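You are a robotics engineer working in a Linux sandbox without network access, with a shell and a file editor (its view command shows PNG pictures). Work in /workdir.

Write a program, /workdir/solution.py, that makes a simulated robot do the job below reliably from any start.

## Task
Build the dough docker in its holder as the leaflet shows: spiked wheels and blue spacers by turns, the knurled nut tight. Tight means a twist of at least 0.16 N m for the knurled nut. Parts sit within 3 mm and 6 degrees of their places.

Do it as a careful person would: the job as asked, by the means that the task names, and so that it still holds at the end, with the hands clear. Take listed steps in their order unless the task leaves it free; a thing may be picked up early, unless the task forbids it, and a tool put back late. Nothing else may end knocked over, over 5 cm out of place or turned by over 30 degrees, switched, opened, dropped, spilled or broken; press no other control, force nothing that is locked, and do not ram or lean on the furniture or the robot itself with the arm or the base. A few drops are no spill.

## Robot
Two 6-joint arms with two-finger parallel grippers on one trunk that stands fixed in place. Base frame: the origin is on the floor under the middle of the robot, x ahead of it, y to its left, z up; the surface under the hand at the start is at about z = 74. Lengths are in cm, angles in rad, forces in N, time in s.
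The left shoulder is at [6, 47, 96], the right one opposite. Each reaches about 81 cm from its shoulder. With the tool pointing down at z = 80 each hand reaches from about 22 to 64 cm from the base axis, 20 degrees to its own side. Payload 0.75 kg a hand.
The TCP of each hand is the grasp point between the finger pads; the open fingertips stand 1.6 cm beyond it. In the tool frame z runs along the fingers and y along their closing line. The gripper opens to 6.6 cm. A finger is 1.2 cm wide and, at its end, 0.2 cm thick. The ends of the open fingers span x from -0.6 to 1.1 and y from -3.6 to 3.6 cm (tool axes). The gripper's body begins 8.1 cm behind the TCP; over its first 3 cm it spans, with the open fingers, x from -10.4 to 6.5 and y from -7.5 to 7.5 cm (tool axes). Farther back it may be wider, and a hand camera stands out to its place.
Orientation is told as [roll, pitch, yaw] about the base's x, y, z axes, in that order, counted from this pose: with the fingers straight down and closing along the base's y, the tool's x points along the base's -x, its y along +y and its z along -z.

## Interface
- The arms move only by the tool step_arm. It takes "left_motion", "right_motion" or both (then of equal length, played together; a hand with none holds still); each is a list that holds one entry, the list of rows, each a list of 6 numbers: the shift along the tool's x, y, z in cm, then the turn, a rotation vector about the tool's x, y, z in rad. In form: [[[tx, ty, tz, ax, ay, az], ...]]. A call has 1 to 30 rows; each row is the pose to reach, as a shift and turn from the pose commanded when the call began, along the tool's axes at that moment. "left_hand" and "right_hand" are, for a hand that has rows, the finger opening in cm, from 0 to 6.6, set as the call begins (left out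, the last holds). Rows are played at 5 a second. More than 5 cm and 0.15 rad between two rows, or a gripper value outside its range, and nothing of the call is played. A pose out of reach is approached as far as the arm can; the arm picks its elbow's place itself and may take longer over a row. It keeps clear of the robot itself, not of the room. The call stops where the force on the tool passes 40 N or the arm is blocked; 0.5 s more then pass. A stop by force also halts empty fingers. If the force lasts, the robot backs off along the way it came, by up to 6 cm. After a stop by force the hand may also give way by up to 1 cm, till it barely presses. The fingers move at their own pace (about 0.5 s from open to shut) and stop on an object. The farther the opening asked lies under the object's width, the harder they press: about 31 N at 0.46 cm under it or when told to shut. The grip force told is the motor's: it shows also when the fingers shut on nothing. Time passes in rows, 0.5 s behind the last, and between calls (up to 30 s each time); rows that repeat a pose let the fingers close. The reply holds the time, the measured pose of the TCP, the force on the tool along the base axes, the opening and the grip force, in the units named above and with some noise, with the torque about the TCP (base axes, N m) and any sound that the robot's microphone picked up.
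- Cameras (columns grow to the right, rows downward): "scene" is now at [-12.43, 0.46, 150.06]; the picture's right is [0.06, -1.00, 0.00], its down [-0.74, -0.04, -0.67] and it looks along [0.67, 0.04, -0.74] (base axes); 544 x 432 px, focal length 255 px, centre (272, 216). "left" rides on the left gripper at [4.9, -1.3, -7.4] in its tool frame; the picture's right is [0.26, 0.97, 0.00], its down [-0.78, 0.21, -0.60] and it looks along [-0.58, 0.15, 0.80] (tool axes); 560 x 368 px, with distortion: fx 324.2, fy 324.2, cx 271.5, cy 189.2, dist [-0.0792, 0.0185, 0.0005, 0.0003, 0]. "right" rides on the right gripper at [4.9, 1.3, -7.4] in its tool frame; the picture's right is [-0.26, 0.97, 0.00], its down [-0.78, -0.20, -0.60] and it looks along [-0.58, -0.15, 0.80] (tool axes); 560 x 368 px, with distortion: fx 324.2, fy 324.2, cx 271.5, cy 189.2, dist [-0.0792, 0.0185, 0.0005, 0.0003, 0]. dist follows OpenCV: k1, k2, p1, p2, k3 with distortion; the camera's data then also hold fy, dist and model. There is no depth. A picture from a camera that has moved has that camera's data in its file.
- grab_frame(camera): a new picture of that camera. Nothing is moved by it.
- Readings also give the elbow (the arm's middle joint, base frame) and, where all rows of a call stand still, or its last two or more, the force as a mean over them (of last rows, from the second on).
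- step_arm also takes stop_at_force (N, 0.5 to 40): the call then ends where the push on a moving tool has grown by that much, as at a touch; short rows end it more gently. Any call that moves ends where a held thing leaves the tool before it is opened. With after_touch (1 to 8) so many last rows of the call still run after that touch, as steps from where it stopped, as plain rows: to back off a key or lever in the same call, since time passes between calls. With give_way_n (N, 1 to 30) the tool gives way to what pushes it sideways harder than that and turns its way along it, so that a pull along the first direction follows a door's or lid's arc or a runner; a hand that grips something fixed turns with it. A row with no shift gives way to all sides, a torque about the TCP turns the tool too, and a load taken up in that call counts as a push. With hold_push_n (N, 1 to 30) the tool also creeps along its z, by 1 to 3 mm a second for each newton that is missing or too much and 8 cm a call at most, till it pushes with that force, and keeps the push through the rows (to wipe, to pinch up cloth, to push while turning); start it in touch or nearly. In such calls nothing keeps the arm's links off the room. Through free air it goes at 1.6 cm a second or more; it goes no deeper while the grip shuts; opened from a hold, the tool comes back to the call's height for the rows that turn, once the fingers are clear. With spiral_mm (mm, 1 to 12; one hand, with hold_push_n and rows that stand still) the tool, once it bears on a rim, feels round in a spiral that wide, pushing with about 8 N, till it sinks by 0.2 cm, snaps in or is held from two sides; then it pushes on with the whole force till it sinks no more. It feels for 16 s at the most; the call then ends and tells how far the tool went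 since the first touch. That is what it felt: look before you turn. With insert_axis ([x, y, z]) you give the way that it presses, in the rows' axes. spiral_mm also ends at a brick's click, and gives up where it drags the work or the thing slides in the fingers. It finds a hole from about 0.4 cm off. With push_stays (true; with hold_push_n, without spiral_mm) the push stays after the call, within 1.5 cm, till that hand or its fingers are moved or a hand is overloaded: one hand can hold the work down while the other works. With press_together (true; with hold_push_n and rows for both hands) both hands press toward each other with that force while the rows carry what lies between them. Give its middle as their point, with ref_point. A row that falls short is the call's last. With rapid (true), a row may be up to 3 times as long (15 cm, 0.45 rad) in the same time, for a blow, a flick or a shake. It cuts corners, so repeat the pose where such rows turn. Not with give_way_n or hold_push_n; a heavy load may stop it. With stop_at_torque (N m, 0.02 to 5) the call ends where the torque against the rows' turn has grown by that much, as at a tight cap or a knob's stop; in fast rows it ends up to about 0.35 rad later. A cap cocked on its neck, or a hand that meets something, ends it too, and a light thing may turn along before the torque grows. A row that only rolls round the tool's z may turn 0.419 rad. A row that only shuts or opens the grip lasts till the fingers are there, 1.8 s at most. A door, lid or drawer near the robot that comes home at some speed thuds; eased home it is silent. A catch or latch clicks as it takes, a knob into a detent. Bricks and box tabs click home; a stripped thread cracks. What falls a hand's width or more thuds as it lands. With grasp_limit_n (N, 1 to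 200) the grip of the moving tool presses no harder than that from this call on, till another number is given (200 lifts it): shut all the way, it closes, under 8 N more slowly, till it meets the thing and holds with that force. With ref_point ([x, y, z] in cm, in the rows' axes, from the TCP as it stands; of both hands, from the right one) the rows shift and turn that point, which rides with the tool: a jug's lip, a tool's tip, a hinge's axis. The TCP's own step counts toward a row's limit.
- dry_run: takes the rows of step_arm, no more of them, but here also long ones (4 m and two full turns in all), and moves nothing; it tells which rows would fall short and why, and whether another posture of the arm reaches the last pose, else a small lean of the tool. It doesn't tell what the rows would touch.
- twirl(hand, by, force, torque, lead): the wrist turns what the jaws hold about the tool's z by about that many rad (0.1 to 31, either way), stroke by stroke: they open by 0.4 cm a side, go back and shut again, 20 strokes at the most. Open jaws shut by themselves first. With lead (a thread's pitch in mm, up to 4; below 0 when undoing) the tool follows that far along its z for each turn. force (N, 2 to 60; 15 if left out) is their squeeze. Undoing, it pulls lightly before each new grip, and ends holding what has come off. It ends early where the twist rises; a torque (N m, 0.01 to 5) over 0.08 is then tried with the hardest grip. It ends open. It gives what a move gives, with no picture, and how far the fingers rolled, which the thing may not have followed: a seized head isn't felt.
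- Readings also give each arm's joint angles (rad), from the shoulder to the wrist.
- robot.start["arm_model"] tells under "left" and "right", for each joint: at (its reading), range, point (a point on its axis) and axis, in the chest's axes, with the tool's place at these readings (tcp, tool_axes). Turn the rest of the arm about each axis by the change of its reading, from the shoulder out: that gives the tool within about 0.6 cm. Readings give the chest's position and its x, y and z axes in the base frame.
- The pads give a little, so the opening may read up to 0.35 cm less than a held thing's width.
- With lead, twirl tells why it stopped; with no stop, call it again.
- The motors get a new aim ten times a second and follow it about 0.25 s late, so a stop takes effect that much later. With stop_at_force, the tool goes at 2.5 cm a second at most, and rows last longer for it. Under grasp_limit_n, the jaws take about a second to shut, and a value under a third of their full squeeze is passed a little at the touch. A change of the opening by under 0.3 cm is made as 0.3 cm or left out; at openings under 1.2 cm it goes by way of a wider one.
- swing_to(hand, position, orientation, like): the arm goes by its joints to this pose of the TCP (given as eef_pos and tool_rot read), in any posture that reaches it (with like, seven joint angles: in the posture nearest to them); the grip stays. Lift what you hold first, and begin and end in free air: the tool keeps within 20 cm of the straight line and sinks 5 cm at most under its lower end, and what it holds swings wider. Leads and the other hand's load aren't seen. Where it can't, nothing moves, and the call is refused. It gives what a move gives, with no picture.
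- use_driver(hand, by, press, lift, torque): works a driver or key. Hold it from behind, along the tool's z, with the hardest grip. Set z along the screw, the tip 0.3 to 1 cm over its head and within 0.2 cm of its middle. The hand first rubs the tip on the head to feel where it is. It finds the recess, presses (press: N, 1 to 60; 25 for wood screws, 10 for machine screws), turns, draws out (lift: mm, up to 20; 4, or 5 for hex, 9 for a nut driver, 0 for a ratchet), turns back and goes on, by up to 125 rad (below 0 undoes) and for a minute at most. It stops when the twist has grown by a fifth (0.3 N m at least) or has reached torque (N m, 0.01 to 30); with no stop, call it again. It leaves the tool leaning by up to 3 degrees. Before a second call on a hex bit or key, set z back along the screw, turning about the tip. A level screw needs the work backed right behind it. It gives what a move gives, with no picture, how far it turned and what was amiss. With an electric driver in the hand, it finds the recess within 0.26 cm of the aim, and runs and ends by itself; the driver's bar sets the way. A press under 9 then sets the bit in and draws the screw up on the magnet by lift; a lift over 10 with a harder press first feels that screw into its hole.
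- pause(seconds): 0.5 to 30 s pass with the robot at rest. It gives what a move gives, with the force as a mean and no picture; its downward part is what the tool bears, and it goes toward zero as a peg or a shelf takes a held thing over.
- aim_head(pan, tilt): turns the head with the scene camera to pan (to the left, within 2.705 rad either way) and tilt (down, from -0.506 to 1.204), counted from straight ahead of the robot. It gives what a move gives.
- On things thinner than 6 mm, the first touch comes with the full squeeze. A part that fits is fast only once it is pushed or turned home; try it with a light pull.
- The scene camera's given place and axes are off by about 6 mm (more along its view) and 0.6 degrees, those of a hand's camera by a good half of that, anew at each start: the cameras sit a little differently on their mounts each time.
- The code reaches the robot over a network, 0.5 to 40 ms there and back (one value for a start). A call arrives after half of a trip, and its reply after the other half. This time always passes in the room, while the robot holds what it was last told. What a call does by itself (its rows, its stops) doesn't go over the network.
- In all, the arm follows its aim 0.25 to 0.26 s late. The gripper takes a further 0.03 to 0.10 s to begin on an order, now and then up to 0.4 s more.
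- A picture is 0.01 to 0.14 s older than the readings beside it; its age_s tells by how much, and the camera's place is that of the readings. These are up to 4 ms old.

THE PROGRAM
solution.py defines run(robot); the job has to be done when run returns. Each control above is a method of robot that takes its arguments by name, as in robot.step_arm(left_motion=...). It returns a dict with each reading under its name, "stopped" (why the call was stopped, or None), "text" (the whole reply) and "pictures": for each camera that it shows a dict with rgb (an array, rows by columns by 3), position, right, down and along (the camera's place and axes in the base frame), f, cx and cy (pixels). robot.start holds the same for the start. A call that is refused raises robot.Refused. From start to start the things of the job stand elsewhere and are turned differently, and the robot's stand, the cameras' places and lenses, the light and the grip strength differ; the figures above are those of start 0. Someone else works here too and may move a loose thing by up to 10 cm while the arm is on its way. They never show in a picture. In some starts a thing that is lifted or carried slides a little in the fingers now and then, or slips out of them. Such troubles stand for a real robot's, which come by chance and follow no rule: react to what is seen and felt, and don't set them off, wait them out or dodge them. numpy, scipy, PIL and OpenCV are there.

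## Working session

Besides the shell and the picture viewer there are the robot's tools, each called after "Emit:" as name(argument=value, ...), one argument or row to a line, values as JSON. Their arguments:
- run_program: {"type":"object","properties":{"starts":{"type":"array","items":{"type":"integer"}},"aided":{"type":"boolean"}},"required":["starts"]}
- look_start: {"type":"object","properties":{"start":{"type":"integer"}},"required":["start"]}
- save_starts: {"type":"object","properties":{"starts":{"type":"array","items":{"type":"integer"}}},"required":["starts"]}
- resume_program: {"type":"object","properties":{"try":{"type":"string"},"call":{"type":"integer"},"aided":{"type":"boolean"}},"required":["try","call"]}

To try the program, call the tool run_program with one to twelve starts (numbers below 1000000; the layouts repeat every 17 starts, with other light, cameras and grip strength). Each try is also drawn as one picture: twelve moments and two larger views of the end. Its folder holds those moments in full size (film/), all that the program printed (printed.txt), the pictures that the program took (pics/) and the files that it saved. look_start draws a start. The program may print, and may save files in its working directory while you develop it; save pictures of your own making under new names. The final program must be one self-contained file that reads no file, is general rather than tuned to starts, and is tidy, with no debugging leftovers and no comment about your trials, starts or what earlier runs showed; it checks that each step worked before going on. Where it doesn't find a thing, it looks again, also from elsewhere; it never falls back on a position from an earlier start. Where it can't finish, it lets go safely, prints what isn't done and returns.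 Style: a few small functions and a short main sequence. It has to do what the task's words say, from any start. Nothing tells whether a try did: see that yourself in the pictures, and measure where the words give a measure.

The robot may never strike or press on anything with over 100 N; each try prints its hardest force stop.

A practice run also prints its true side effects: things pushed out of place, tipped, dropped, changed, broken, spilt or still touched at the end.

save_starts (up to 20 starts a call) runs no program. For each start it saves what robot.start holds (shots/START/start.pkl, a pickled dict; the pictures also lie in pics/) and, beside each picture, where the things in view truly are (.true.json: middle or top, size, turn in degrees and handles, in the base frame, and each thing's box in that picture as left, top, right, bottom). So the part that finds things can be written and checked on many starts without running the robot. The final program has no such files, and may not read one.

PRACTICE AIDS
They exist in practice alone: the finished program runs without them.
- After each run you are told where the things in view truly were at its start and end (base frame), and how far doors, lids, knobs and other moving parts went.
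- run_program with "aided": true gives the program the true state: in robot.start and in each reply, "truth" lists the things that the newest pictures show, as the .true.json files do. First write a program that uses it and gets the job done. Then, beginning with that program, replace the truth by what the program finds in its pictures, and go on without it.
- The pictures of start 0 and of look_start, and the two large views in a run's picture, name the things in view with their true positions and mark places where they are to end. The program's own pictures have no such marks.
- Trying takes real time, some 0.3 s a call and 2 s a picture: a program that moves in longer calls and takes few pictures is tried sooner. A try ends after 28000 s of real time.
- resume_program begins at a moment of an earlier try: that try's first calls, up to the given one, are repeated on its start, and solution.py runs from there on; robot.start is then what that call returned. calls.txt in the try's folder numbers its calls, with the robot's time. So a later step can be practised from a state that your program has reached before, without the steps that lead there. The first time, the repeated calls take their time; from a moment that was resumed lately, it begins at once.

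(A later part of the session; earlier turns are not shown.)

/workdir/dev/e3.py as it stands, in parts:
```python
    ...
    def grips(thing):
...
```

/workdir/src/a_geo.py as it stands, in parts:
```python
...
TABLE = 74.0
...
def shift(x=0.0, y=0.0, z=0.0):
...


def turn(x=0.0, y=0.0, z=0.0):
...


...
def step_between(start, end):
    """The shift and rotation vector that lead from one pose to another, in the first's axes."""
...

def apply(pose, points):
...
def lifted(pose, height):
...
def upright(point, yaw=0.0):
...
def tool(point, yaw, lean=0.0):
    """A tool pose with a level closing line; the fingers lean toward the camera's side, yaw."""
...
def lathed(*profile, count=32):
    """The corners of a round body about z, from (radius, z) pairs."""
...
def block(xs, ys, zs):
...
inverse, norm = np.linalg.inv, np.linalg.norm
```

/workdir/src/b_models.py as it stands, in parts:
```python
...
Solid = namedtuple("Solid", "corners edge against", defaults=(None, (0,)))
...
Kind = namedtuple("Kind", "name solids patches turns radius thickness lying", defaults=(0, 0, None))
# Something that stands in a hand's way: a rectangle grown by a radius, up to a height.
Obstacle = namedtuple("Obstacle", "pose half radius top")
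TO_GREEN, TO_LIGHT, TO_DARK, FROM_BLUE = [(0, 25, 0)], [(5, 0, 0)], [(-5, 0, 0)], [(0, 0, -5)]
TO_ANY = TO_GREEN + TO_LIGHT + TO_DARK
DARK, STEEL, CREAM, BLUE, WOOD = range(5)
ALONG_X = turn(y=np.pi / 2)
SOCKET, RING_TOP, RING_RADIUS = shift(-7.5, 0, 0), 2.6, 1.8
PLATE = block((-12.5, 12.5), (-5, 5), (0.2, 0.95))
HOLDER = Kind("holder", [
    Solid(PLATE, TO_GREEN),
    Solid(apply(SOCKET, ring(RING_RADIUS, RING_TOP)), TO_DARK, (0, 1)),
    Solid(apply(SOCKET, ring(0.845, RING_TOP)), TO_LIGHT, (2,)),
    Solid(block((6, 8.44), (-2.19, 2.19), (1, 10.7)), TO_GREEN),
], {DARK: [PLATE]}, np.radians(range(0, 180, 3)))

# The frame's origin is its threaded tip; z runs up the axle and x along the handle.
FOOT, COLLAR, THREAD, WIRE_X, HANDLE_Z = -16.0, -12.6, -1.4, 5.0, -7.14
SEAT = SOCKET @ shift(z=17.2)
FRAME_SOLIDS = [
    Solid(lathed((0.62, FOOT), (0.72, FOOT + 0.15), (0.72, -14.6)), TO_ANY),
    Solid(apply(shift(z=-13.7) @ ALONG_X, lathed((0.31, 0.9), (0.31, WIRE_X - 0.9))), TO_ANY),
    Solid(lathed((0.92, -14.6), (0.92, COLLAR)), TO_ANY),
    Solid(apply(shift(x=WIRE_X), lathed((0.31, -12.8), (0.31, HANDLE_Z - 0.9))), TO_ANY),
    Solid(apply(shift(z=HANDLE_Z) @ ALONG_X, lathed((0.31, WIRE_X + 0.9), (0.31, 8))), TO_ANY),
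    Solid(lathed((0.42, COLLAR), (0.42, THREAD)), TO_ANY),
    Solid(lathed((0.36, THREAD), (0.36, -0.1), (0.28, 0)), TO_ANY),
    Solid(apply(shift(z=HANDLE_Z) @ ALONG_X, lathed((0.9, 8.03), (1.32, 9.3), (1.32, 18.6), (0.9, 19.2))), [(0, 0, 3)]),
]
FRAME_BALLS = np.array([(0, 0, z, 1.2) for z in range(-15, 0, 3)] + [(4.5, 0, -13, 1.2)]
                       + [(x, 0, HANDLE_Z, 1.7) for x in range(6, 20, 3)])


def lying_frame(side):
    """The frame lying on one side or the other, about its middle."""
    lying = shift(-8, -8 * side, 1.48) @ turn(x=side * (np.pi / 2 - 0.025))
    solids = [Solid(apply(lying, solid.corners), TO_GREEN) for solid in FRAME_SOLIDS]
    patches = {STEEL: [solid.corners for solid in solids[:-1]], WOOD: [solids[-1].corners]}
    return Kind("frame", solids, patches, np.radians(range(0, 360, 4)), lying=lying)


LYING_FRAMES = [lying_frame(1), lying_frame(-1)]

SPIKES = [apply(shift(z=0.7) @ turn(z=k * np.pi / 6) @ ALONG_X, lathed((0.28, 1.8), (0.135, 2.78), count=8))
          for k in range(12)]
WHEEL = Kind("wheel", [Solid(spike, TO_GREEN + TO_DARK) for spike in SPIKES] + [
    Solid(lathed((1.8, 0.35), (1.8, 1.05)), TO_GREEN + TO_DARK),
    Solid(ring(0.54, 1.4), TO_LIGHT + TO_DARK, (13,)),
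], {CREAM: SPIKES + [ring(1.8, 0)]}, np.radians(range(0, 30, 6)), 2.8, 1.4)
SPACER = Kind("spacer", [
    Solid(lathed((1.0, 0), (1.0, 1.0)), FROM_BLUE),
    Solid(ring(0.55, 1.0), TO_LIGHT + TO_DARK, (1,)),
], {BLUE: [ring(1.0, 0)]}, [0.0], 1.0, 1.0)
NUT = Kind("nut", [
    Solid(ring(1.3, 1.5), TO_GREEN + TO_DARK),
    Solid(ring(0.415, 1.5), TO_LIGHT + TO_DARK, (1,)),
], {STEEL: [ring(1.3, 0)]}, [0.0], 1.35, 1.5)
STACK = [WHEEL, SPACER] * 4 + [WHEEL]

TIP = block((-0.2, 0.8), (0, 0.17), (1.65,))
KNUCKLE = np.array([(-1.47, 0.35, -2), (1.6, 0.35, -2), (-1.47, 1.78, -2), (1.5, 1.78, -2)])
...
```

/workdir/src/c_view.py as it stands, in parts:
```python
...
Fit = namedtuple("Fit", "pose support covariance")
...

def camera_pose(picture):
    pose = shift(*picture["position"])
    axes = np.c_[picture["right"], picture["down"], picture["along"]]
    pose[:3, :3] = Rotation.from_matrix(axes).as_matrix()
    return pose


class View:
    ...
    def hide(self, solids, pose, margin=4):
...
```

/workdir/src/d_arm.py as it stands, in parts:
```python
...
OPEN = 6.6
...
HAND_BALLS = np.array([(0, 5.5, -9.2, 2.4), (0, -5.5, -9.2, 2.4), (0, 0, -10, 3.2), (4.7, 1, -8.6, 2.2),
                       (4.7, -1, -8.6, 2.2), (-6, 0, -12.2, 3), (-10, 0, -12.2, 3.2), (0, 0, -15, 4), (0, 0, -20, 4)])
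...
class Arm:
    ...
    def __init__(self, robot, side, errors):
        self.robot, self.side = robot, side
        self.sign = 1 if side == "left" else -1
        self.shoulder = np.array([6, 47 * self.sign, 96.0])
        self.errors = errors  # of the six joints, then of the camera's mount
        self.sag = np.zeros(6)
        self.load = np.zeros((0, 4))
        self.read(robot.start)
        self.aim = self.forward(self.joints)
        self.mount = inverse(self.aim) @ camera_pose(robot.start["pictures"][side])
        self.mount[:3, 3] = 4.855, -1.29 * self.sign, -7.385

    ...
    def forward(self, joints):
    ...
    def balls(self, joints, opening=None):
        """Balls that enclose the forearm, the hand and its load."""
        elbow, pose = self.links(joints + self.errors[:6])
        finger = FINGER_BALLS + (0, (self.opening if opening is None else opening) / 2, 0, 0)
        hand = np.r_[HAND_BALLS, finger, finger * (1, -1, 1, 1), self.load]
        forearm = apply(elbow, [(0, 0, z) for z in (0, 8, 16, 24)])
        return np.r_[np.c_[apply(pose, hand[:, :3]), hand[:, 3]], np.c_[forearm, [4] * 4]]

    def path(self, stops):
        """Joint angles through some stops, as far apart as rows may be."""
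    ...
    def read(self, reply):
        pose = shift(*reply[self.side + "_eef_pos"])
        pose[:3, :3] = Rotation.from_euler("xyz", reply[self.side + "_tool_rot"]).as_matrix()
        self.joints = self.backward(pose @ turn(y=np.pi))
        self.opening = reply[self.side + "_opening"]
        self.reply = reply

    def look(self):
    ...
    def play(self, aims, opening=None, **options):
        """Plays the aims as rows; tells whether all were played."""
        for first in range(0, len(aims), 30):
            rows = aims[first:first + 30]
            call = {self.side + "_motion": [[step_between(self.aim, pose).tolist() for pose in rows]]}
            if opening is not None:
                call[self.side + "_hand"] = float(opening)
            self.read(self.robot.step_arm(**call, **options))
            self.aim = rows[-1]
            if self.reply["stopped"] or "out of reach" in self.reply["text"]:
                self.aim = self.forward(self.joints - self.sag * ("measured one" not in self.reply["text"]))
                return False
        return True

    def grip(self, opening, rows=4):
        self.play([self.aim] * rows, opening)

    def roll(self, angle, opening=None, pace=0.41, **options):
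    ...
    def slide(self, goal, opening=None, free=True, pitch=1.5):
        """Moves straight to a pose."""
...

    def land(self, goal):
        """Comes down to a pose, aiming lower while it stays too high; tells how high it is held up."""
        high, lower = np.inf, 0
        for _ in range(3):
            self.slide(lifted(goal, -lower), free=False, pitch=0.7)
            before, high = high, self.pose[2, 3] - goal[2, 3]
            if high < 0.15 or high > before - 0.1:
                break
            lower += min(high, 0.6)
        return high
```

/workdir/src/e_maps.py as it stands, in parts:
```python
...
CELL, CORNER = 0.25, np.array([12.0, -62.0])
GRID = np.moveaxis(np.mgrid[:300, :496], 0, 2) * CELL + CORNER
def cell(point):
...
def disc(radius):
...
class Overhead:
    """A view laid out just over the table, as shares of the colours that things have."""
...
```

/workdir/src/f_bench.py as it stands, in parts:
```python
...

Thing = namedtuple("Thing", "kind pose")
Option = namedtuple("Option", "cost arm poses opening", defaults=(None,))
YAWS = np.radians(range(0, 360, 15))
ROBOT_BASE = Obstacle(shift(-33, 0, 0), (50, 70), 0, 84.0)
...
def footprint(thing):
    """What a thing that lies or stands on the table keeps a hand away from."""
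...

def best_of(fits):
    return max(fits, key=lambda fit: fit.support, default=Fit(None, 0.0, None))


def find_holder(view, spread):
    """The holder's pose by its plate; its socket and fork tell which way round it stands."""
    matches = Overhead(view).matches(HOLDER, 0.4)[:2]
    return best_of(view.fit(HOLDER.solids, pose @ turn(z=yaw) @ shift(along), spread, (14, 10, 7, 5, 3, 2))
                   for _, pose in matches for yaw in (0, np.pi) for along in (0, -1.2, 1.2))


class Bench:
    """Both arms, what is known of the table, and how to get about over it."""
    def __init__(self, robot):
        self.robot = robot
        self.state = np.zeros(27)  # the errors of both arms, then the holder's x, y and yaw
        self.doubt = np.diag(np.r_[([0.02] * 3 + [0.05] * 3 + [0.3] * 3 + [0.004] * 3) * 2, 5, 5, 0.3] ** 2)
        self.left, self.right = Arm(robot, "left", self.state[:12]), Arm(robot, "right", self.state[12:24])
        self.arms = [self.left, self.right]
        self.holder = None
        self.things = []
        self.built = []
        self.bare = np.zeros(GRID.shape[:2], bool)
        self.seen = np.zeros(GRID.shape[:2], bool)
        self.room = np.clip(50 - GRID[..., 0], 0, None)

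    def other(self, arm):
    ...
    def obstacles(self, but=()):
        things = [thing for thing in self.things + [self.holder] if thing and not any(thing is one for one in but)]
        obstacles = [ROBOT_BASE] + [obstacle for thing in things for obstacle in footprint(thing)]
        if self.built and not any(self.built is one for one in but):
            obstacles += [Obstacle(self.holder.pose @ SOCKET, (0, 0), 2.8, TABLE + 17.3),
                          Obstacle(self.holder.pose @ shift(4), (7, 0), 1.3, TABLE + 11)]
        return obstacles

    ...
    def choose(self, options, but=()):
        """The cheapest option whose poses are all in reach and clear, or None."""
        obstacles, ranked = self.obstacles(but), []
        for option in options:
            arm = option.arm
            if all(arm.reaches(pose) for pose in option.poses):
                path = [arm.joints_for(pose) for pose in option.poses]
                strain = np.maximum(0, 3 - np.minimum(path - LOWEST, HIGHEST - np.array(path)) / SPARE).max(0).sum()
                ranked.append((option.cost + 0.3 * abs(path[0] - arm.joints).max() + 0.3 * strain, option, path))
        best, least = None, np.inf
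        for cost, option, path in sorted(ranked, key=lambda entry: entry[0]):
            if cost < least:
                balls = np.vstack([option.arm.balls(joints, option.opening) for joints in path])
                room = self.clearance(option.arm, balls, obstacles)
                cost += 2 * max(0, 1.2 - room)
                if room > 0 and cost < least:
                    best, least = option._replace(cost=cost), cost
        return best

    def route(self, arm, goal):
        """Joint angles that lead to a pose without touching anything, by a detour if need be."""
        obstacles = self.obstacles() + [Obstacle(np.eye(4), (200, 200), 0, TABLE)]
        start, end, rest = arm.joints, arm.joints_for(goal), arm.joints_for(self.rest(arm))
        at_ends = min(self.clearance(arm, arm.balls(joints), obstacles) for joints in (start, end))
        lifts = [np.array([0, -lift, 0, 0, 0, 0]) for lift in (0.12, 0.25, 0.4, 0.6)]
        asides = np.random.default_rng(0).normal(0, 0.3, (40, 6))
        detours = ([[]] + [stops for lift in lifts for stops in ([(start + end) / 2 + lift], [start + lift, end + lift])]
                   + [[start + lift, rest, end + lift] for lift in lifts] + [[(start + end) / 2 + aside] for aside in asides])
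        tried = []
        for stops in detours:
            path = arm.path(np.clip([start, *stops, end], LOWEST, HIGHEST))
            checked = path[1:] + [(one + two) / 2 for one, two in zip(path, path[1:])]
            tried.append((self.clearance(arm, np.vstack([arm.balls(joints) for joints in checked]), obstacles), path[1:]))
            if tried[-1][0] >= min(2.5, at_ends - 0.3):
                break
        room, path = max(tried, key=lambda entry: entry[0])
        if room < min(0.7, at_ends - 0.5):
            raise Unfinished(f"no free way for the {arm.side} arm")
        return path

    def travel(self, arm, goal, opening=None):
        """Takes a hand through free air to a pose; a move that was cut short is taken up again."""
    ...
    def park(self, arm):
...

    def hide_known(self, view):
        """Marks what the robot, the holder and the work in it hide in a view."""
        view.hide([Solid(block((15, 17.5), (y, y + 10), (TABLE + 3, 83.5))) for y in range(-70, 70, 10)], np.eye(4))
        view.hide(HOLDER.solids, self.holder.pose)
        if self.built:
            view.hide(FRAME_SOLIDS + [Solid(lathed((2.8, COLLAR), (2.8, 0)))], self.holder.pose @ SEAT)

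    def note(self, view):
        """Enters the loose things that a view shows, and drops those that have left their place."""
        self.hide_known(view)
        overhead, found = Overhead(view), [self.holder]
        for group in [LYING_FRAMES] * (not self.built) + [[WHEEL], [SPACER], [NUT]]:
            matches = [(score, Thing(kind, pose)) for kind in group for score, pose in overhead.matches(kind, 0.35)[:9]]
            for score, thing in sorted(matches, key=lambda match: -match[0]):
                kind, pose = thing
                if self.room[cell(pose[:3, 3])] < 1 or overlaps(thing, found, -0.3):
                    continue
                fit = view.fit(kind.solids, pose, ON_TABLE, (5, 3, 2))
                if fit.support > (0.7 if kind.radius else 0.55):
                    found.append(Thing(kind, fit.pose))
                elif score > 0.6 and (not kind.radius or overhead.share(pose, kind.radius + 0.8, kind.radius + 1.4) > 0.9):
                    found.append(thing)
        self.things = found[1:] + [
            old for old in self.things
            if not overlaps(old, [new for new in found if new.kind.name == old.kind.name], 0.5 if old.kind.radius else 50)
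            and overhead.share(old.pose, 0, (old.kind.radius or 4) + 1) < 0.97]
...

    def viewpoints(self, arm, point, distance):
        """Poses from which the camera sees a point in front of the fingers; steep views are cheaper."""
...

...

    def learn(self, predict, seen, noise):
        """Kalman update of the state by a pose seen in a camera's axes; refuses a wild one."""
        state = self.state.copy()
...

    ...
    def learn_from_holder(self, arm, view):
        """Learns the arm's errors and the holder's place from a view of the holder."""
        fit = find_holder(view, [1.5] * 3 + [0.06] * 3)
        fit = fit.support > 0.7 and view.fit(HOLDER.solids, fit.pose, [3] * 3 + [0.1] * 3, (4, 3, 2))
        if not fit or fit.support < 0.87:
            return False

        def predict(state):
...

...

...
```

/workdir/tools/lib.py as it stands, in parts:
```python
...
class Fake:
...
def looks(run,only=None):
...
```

```bash
cd /workdir && cp -r src src_old && python3 - <<'E'
s=open('src/b_models.py').read()
a=s.index("# The frame's origin"); b=s.index("SPIKES = [")
s=s[:a]+'''# The frame's origin is its threaded tip; z runs up the axle and x along the handle.
FOOT, COLLAR, THREAD, WIRE_X, HANDLE_Z = -16.0, -12.6, -1.4, 5.0, -7.12
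SEAT = SOCKET @ shift(z=17.2)


def frame_solids(edge, girth=1.0):
    """The steel rods, which seem thinner where their sides mirror the table, then the handle."""
    handle = shift(z=HANDLE_Z) @ ALONG_X
    rods = [(np.eye(4), 0.8, FOOT + 0.05, -14.6), (shift(z=-13.62) @ ALONG_X, 0.37, 1, WIRE_X - 0.9),
            (np.eye(4), 1.1, -14.6, COLLAR - 0.08), (shift(WIRE_X), 0.37, -12.7, HANDLE_Z - 0.9),
            (handle, 0.37, WIRE_X + 0.9, 8), (np.eye(4), 0.5, COLLAR, THREAD), (np.eye(4), 0.39, THREAD, -0.05)]
    return ([Solid(apply(pose, lathed((radius * girth, start), (radius * girth, end))), edge)
             for pose, radius, start, end in rods]
            + [Solid(apply(handle, lathed((0.9, 8.03), (1.31, 9.3), (1.31, 18.6), (0.9, 19.2))), [(0, 0, 3)])])


def lying_frame(side):
    """The frame lying on one side or the other, about its middle."""
    lying = shift(-8, -8 * side, 1.48) @ turn(x=side * (np.pi / 2 - 0.025))
    solids = [Solid(apply(lying, solid.corners), TO_GREEN) for solid in frame_solids(None, 0.85)]
    patches = {STEEL: [solid.corners for solid in solids[:-1]], WOOD: [solids[-1].corners]}
    return Kind("frame", solids, patches, np.radians(range(0, 360, 4)), lying=lying)


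FRAME, LYING_FRAMES = Kind("frame", frame_solids(TO_ANY), {}, []), [lying_frame(1), lying_frame(-1)]
FRAME_BALLS = np.array([(0, 0, z, 1.2) for z in range(-15, 0, 3)] + [(4.5, 0, -13, 1.2)]
                       + [(x, 0, HANDLE_Z, 1.7) for x in range(6, 20, 3)])

'''+s[b:]
s=s.replace("STACK = [WHEEL, SPACER] * 4 + [WHEEL]\n","STACK = [WHEEL, SPACER] * 4 + [WHEEL]\nORDER = [FRAME, *STACK, NUT]\n")
s=s.replace('''# Something that stands''','''Thing = namedtuple("Thing", "kind pose")
# Something that stands''')
open('src/b_models.py','w').write(s)

s=open('src/c_view.py').read()
s=s.replace('''def camera_pose(picture):''','''def best_of(fits):
    return max(fits, key=lambda fit: fit.support, default=Fit(None, 0.0, None))


def camera_pose(picture):''')
s+='''
    def seek(self, solids, guess, spread, reach, spans=(12, 8, 5, 3, 2)):
        """As fit, but unless that is plainly right, also from starts up to reach across the picture."""
        fits, steps = [self.fit(solids, guess, spread, spans)], np.linspace(-reach, reach, 5)
        if fits[0].support < 0.8:
            starts = block(steps, steps, [0]) @ self.pose[:3, :3].T
            fits += [self.fit(solids, shift(*start) @ guess, spread, spans) for start in starts]
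        return best_of(fits)
'''
open('src/c_view.py','w').write(s)

s=open('src/d_arm.py').read()
s=s.replace("        self.load = np.zeros((0, 4))\n","        self.held = None  # a thing, with its pose in the tool's axes\n")
s=s.replace('''        hand = np.r_[HAND_BALLS, finger, finger * (1, -1, 1, 1), self.load]
''','''        hand = np.r_[HAND_BALLS, finger, finger * (1, -1, 1, 1)]
        if self.held:
            kind = self.held.kind
            load = FRAME_BALLS if kind is FRAME else np.array([(0, 0, kind.thickness / 2, kind.radius)])
            hand = np.r_[hand, np.c_[apply(self.held.pose, load[:, :3]), load[:, 3]]]
''')
s=s.replace('''        self.reply = reply
''','''        self.twist = reply[self.side + "_torque"][2]
        self.stopped = reply.get("stopped") or ""
''')
s=s.replace('''            self.read(self.robot.step_arm(**call, **options))
            self.aim = rows[-1]
            if self.reply["stopped"] or "out of reach" in self.reply["text"]:
                self.aim = self.forward(self.joints - self.sag * ("measured one" not in self.reply["text"]))
                return False
''','''            reply = self.robot.step_arm(**call, **options)
            self.read(reply)
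            short = self.stopped or "out of reach" in reply["text"]
            if "measured one" in self.stopped:
                self.aim = self.forward(self.joints)
            else:
                self.aim = self.forward(self.joints - self.sag) if short or "hold_push_n" in options else rows[-1]
            if short:
                return False
''')
s=s.replace('''    def grip(self, opening, rows=4):
        self.play([self.aim] * rows, opening)
''','''    def grip(self, opening, **options):
        self.play([self.aim] * 4, opening, **options)

    def let_go(self, opening):
        self.grip(opening)
        self.held = None
''')
s=s.replace('''    def land(self, goal):
        """Comes down to a pose, aiming lower while it stays too high; tells how high it is held up."""
        high, lower = np.inf, 0
        for _ in range(3):
            self.slide(lifted(goal, -lower), free=False, pitch=0.7)
            before, high = high, self.pose[2, 3] - goal[2, 3]
''','''    def sink(self, goal):
        """Comes slowly down to a pose; tells how high over it the hand stays."""
        self.slide(goal, free=False, pitch=0.7)
        return self.pose[2, 3] - goal[2, 3]

    def land(self, goal):
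        """As sink, but aims lower for as long as that brings the hand nearer."""
        high, lower = np.inf, 0
        for _ in range(3):
            before, high = high, self.sink(lifted(goal, -lower)) - lower
''')
open('src/d_arm.py','w').write(s)

s=open('src/f_bench.py').read()
s=s.replace('''Thing = namedtuple("Thing", "kind pose")
Option = namedtuple("Option", "cost arm poses opening", defaults=(None,))
''','''# A way to do something: the poses that an arm goes through, and the width of what it grips.
Option = namedtuple("Option", "cost arm poses width", defaults=(None,))
''')
s=s.replace('''def best_of(fits):
    return max(fits, key=lambda fit: fit.support, default=Fit(None, 0.0, None))


def find_holder(view, spread):
    """The holder's pose by its plate; its socket and fork tell which way round it stands."""
    matches = Overhead(view).matches(HOLDER, 0.4)[:2]
    return best_of(view.fit(HOLDER.solids, pose @ turn(z=yaw) @ shift(along), spread, (14, 10, 7, 5, 3, 2))
                   for _, pose in matches for yaw in (0, np.pi) for along in (0, -1.2, 1.2))
''','''def wide(width):
    """The opening with which to come at a thing."""
    return min(OPEN, width + 1.8)
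''')
s=s.replace('''        self.room = np.clip(50 - GRID[..., 0], 0, None)
''','''        self.room = np.clip(50 - GRID[..., 0], 0, None)  # how far each place is from the leaflet
        self.whim = 0.0  # how much chance has a say in a choice; it grows with each setback
        self.chance = np.random.default_rng(0)

    @property
    def seat(self):
        return self.holder.pose @ SEAT

    def free_arms(self, point):
        """The arms that hold nothing, the nearest to a point first."""
        return sorted((arm for arm in self.arms if not arm.held), key=lambda arm: norm(arm.shoulder - point))

    def inside(self, points):
        """How far points lie within the table top, as far as it has been seen."""
        top = np.zeros(self.bare.shape, np.uint8)
        cv2.fillConvexPoly(top, cv2.convexHull(cv2.findNonZero(cv2.erode(np.uint8(self.bare), disc(1)))), 1)
        return cv2.distanceTransform(top, cv2.DIST_L2, 5)[cell(points)] * CELL
''')
s=s.replace('''        things = [thing for thing in self.things + [self.holder] if thing and not any(thing is one for one in but)]
        obstacles = [ROBOT_BASE] + [obstacle for thing in things for obstacle in footprint(thing)]
        if self.built and not any(self.built is one for one in but):
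''','''        """All that stands in a hand's way but the given things; the holder's fork always does."""
        obstacles = [ROBOT_BASE]
        for thing in self.things + [self.holder] * bool(self.holder):
            spared = any(thing is one for one in but)
            obstacles += footprint(thing)[2:] if spared and thing.kind is HOLDER else [] if spared else footprint(thing)
        if self.built and not any(self.built is one for one in but):
''')
s=s.replace('''                ranked.append((option.cost + 0.3 * abs(path[0] - arm.joints).max() + 0.3 * strain, option, path))
''','''                effort = 0.3 * abs(path[0] - arm.joints).max() + 0.3 * strain + self.whim * self.chance.random()
                ranked.append((option.cost + effort, option, path))
''')
s=s.replace("option.arm.balls(joints, option.opening)","option.arm.balls(joints, option.width and wide(option.width))")
s=s.replace("asides = np.random.default_rng(0).normal(0, 0.3, (40, 6))","asides = self.chance.normal(0, 0.3, (40, 6))")
a=s.index("    def hide_known"); b=s.index("    def note(")
s=s[:a]+'''    def work(self):
        """The solids of the holder and of what stands in it."""
        stack = [Solid(lathed((2.8, COLLAR), (2.8, 0)))] * (len(self.built) > 1)
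        return HOLDER.solids + [solid._replace(corners=apply(SEAT, solid.corners))
                                for solid in (FRAME.solids + stack) * bool(self.built)]

    def find_holder(self, view, spread):
        """The holder's pose by its plate; what stands on the plate tells which way round it is."""
        solids, fits = self.work(), []
        starts = [pose @ turn(z=yaw) @ shift(along) for _, pose in Overhead(view).matches(HOLDER, 0.3)[:2]
                  for yaw in (0, np.pi) for along in (0, -1.2, 1.2)]
        for start in starts + ([self.holder.pose] if self.holder else []):
            fit = view.fit(solids, start, spread, (14, 10, 7, 5, 3, 2))
            rest = view.fit([Solid(PLATE)] + solids[1:], fit.pose, [0.03] * 3 + [0.001] * 3, (2,))
            fits.append(fit._replace(support=(fit.support + rest.support) / 2))
        return best_of(fits)

    def hide_known(self, view):
        """Marks what the robot, the holder and the work in it hide in a view."""
        view.hide([Solid(block((15, 17.5), (y, y + 10), (TABLE + 3, 83.5))) for y in range(-70, 70, 10)], np.eye(4))
        view.hide(self.work(), self.holder.pose)

'''+s[b:]
s=s.replace("for group in [LYING_FRAMES] * (not self.built) + [[WHEEL], [SPACER], [NUT]]:","for group in [LYING_FRAMES] * (\"frame\" in self.loose()) + [[WHEEL], [SPACER], [NUT]]:")
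s=s.replace('''    def inside(self''','''    def loose(self):
        """The names of the things that should be lying on the table."""
        names = [kind.name for kind in ORDER[len(self.built):]]
        for name in {arm.held.kind.name for arm in self.arms if arm.held} & set(names):
            names.remove(name)
        return names

    def inside(self''')
a=s.index("    def viewpoints"); b=s.index("    def learn(")
s=s[:a]+'''    def viewpoints(self, arm, point, distance, slant=0.0):
        """Poses from which the camera sees a point in front of the fingers, best at some slant."""
        sight = arm.mount[:3, 3] + distance * np.array([-np.sin(0.43), 0, np.cos(0.43)])
        poses = [(abs(abs(lean - 0.43) - slant), tool(point, yaw, lean) @ shift(*-sight))
                 for yaw in YAWS for lean in (-0.45, -0.2, 0.1, 0.4, 0.7, 0.95)]
        return [Option(cost, arm, [pose]) for cost, pose in poses if (pose @ arm.mount)[0, 3] > 23]

    def look_at(self, point, distance):
        """Looks at a point with the free hand that is best placed for it."""
        for arm in self.free_arms(point):
            self.park(self.other(arm))
            option = self.choose(self.viewpoints(arm, point, distance))
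            if option:
                self.travel(arm, option.poses[0], OPEN)
                return self.look(arm)
        return None

'''+s[b:]
s=s.replace('''        fit = find_holder(view, [1.5] * 3 + [0.06] * 3)
        fit = fit.support > 0.7 and view.fit(HOLDER.solids, fit.pose, [3] * 3 + [0.1] * 3, (4, 3, 2))
        if not fit or fit.support < 0.87:
            return False
''','''        fit = self.find_holder(view, [1.5] * 3 + [0.06] * 3)
        fit = fit.support > 0.6 and view.fit(self.work(), fit.pose, [3] * 3 + [0.1] * 3, (4, 3, 2))
        if not fit or fit.support < 0.7 or np.trace(fit.covariance[:3, :3]) > 0.1:
            return False
''')
open('src/f_bench.py','w').write(s)
E
cat > tools/t6.py <<'E'
exec(open('/workdir/tools/lib.py').read())
import glob
for run in ('012_start2','012_start5','012_start9','013_start2','013_start5','013_start7','013_start8'):
    s=int(run.split('start')[1]); b=Bench(Fake(start(s)))
    try: V=looks(run)
    except Exception as e: print(run,e); continue
    out=[]
    for n,v in V.items():
        H=[t for t in v.truth if 'holder' in t['name']]
        if not H or n<8: continue
        T=upright((*H[0]['centre'][:2],TABLE),np.radians(H[0]['yaw'])); b.holder=None
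        f=b.find_holder(v,[1.5]*3+[.06]*3)
        if f.pose is None: continue
        g=v.fit(b.work(),f.pose,[3]*3+[.1]*3,(4,3,2)); e=step_between(T,g.pose)
        bad=norm(e[:3])>3 or norm(e[3:])>.2
        out.append(f"{n}:{f.support:.2f}/{g.support:.2f}/{np.trace(g.covariance[:3,:3]) if g.covariance is not None else 9:.3f}{'BAD' if bad else ''}")
    print(run,' '.join(out))
E
python3 tools/t6.py
```

```text
012_start2 9:1.00/0.99/0.019 11:0.99/0.99/0.015 14:0.99/0.99/0.012 16:0.98/0.98/0.006 18:0.97/0.95/0.005 22:0.66/0.64/0.098 28:0.02/0.04/0.687BAD 49:0.26/0.30/0.045BAD
012_start5 9:0.99/0.98/0.019 12:0.84/0.93/0.005 15:0.92/0.94/0.003 17:0.94/0.97/0.004 19:0.95/0.97/0.006 23:0.19/0.36/5.278BAD 27:0.19/0.22/7.805BAD 31:0.29/0.31/1.570BAD 35:0.14/0.29/10.347BAD 39:0.27/0.39/0.196BAD 43:0.46/0.90/3.950 48:0.22/0.23/0.257BAD 52:0.15/0.17/7.489BAD
012_start9 9:1.00/0.99/0.017 12:1.00/0.99/0.004 15:0.95/0.92/0.024 17:0.99/0.99/0.025 20:0.39/0.69/0.011 22:0.86/0.90/0.029 26:0.26/0.19/0.252BAD 28:0.40/0.76/18.097BAD 30:0.71/0.81/0.207 32:0.30/0.41/0.010BAD 34:0.33/0.23/9.711BAD 46:0.33/0.53/0.104BAD 51:0.19/0.37/3.586BAD
013_start2 9:0.99/0.99/0.003 12:0.99/0.99/0.021 15:0.96/0.97/0.002 18:0.98/0.97/0.003 20:0.95/0.95/0.004 22:0.96/0.97/0.005BAD 25:0.12/0.09/0.078BAD 27:0.96/1.00/0.223 30:0.92/0.96/0.092 32:0.06/0.07/2.854BAD 35:0.99/0.99/0.060 38:0.18/0.32/0.341BAD 45:0.22/0.43/0.409BAD 47:0.73/0.76/0.011
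013_start5 10:0.99/0.97/0.012 12:0.82/0.88/0.015 15:0.99/0.99/0.004 17:0.84/0.92/0.003 20:0.95/0.92/0.004 22:0.07/0.05/0.228BAD 24:0.33/0.14/0.278BAD 31:0.18/0.16/0.261BAD 33:0.98/0.97/0.010
013_start7 10:0.99/0.97/0.015 12:0.99/0.98/0.011 15:0.95/0.97/0.002 18:0.82/0.92/0.005 20:0.94/0.86/0.025 22:0.99/0.99/0.008 24:0.12/0.24/2.392BAD 27:0.99/0.97/0.076 30:0.99/0.97/0.061 32:0.19/0.36/2.383BAD 39:0.48/0.39/1.286BAD 41:0.32/0.36/0.224BAD
013_start8 10:0.75/0.80/0.022 12:0.84/0.80/0.029 14:0.76/0.76/0.005BAD 16:0.59/0.70/0.072BAD 18:0.44/0.89/18.061BAD 20:0.44/0.43/0.102BAD
```

```bash
cd /workdir && ls -la . src src_old dev tools runs && wc -l src/*.py dev/*.py tools/*.py
```

```text
.:
total 296
drwxr-xr-x 11 agent agent   4096 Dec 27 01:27 .
drwxr-xr-x 22 root  root    4096 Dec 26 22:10 ..
drwxr-xr-x  2 agent agent   4096 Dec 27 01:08 dev
drwxr-xr-x  2 agent agent   4096 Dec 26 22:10 pics
drwxr-xr-x 36 agent agent   4096 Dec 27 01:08 runs
drwxr-xr-x 19 agent agent   4096 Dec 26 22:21 shots
-rw-r--r--  1 agent agent 256592 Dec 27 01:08 solution.py
drwxr-xr-x  2 agent agent   4096 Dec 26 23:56 src
drwxr-xr-x  2 agent agent   4096 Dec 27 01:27 src_old
drwxr-xr-x  3 agent agent   4096 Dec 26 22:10 start0
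drwxr-xr-x  2 agent agent   4096 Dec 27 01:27 tools
drwxr-xr-x  2 agent agent   4096 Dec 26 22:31 v

dev:
total 56
drwxr-xr-x  2 agent agent 4096 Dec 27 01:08 .
drwxr-xr-x 11 agent agent 4096 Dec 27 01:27 ..
-rw-r--r--  1 agent agent 1621 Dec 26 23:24 e1.py
-rw-r--r--  1 agent agent  701 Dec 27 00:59 e10.py
-rw-r--r--  1 agent agent  375 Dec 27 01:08 e11.py
-rw-r--r--  1 agent agent 1200 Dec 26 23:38 e2.py
-rw-r--r--  1 agent agent 1076 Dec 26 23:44 e3.py
-rw-r--r--  1 agent agent 1966 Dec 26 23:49 e4.py
-rw-r--r--  1 agent agent  964 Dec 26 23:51 e5.py
-rw-r--r--  1 agent agent 1494 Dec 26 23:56 e6.py
-rw-r--r--  1 agent agent 1535 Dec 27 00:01 e7.py
-rw-r--r--  1 agent agent 1903 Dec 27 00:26 e8.py
-rw-r--r--  1 agent agent  790 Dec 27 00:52 e9.py
-rw-r--r--  1 agent agent 3932 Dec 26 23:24 harness.py

runs:
total 144
drwxr-xr-x 36 agent agent 4096 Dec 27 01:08 .
drwxr-xr-x 11 agent agent 4096 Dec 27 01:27 ..
drwxr-xr-x  3 agent agent 4096 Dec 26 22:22 002_start1
drwxr-xr-x  4 agent agent 4096 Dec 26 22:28 003_start1
drwxr-xr-x  4 agent agent 4096 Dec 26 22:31 004_start1
drwxr-xr-x  4 agent agent 4096 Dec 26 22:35 005_start1
drwxr-xr-x  4 agent agent 4096 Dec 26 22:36 006_start1
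drwxr-xr-x  4 agent agent 4096 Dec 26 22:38 007_start1
drwxr-xr-x  4 agent agent 4096 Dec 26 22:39 008_start1
drwxr-xr-x  4 agent agent 4096 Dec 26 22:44 009_start2
drwxr-xr-x  4 agent agent 4096 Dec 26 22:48 010_start13
drwxr-xr-x  4 agent agent 4096 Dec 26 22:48 010_start2
drwxr-xr-x  4 agent agent 4096 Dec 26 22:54 011_start13
drwxr-xr-x  4 agent agent 4096 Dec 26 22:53 011_start2
drwxr-xr-x  4 agent agent 4096 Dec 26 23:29 012_start2
drwxr-xr-x  4 agent agent 4096 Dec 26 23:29 012_start5
drwxr-xr-x  4 agent agent 4096 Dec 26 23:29 012_start9
drwxr-xr-x  4 agent agent 4096 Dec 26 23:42 013_start2
drwxr-xr-x  4 agent agent 4096 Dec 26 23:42 013_start5
drwxr-xr-x  4 agent agent 4096 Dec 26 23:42 013_start7
drwxr-xr-x  4 agent agent 4096 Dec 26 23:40 013_start8
drwxr-xr-x  4 agent agent 4096 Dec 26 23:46 014_start7
drwxr-xr-x  4 agent agent 4096 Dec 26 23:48 015_start7
drwxr-xr-x  4 agent agent 4096 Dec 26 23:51 016_start7
drwxr-xr-x  4 agent agent 4096 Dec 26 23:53 017_start7
drwxr-xr-x  4 agent agent 4096 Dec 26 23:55 018_start7
drwxr-xr-x  4 agent agent 4096 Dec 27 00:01 019_start7
drwxr-xr-x  4 agent agent 4096 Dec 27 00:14 020_start7
drwxr-xr-x  4 agent agent 4096 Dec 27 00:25 021_start7
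drwxr-xr-x  4 agent agent 4096 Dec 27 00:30 022_start7
drwxr-xr-x  4 agent agent 4096 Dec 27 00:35 023_start7
drwxr-xr-x  4 agent agent 4096 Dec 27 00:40 024_start7
drwxr-xr-x  4 agent agent 4096 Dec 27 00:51 025_start7
drwxr-xr-x  4 agent agent 4096 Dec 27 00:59 026_start7
drwxr-xr-x  4 agent agent 4096 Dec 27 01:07 027_start7
drwxr-xr-x  4 agent agent 4096 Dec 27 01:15 028_start7

src:
total 76
drwxr-xr-x  2 agent agent  4096 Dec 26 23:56 .
drwxr-xr-x 11 agent agent  4096 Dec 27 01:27 ..
-rw-r--r--  1 agent agent  2324 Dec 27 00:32 a_geo.py
-rw-r--r--  1 agent agent  4495 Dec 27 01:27 b_models.py
-rw-r--r--  1 agent agent  6853 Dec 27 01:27 c_view.py
-rw-r--r--  1 agent agent  9042 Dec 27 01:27 d_arm.py
-rw-r--r--  1 agent agent  3860 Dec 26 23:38 e_maps.py
-rw-r--r--  1 agent agent 15038 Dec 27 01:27 f_bench.py
-rw-r--r--  1 agent agent  3915 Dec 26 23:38 g_survey.py
-rw-r--r--  1 agent agent  2404 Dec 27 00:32 h_pick.py
-rw-r--r--  1 agent agent  2063 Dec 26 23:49 i_frame.py
-rw-r--r--  1 agent agent  2946 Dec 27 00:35 j_thread.py

src_old:
total 76
drwxr-xr-x  2 agent agent  4096 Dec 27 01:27 .
drwxr-xr-x 11 agent agent  4096 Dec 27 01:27 ..
-rw-r--r--  1 agent agent  2324 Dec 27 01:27 a_geo.py
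-rw-r--r--  1 agent agent  4298 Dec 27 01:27 b_models.py
-rw-r--r--  1 agent agent  6250 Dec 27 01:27 c_view.py
-rw-r--r--  1 agent agent  8350 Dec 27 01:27 d_arm.py
-rw-r--r--  1 agent agent  3860 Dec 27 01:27 e_maps.py
-rw-r--r--  1 agent agent 13064 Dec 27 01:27 f_bench.py
-rw-r--r--  1 agent agent  3915 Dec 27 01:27 g_survey.py
-rw-r--r--  1 agent agent  2404 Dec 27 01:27 h_pick.py
-rw-r--r--  1 agent agent  2063 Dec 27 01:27 i_frame.py
-rw-r--r--  1 agent agent  2946 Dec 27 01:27 j_thread.py

tools:
total 72
drwxr-xr-x  2 agent agent 4096 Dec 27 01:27 .
drwxr-xr-x 11 agent agent 4096 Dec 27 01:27 ..
-rw-r--r--  1 agent agent 1225 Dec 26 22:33 base0.py
-rw-r--r--  1 agent agent 1232 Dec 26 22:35 base1.py
-rw-r--r--  1 agent agent  459 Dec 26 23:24 build.py
-rw-r--r--  1 agent agent  453 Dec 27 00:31 calls.py
-rw-r--r--  1 agent agent 3855 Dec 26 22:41 kin.py
-rw-r--r--  1 agent agent 4781 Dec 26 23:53 lib.py
-rw-r--r--  1 agent agent  684 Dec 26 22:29 m.py
-rw-r--r--  1 agent agent 1187 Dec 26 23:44 see.py
-rw-r--r--  1 agent agent  334 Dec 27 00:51 t1.py
-rw-r--r--  1 agent agent 1908 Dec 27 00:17 t2.py
-rw-r--r--  1 agent agent  527 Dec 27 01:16 t3.py
-rw-r--r--  1 agent agent 2022 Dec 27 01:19 t4.py
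-rw-r--r--  1 agent agent  703 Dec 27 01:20 t5.py
-rw-r--r--  1 agent agent  887 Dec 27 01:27 t6.py
-rw-r--r--  1 agent agent 3221 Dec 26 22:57 vis0.py
   85 src/a_geo.py
   83 src/b_models.py
  128 src/c_view.py
  192 src/d_arm.py
   69 src/e_maps.py
  283 src/f_bench.py
   95 src/g_survey.py
   64 src/h_pick.py
   41 src/i_frame.py
   59 src/j_thread.py
   23 dev/e1.py
   10 dev/e10.py
    8 dev/e11.py
   17 dev/e2.py
   18 dev/e3.py
   23 dev/e4.py
   11 dev/e5.py
   16 dev/e6.py
   18 dev/e7.py
   26 dev/e8.py
   14 dev/e9.py
   67 dev/harness.py
   23 tools/base0.py
   23 tools/base1.py
    6 tools/build.py
    7 tools/calls.py
   68 tools/kin.py
   75 tools/lib.py
   14 tools/m.py
   18 tools/see.py
    5 tools/t1.py
   30 tools/t2.py
    8 tools/t3.py
   30 tools/t4.py
    8 tools/t5.py
   17 tools/t6.py
   60 tools/vis0.py
 1742 total
```

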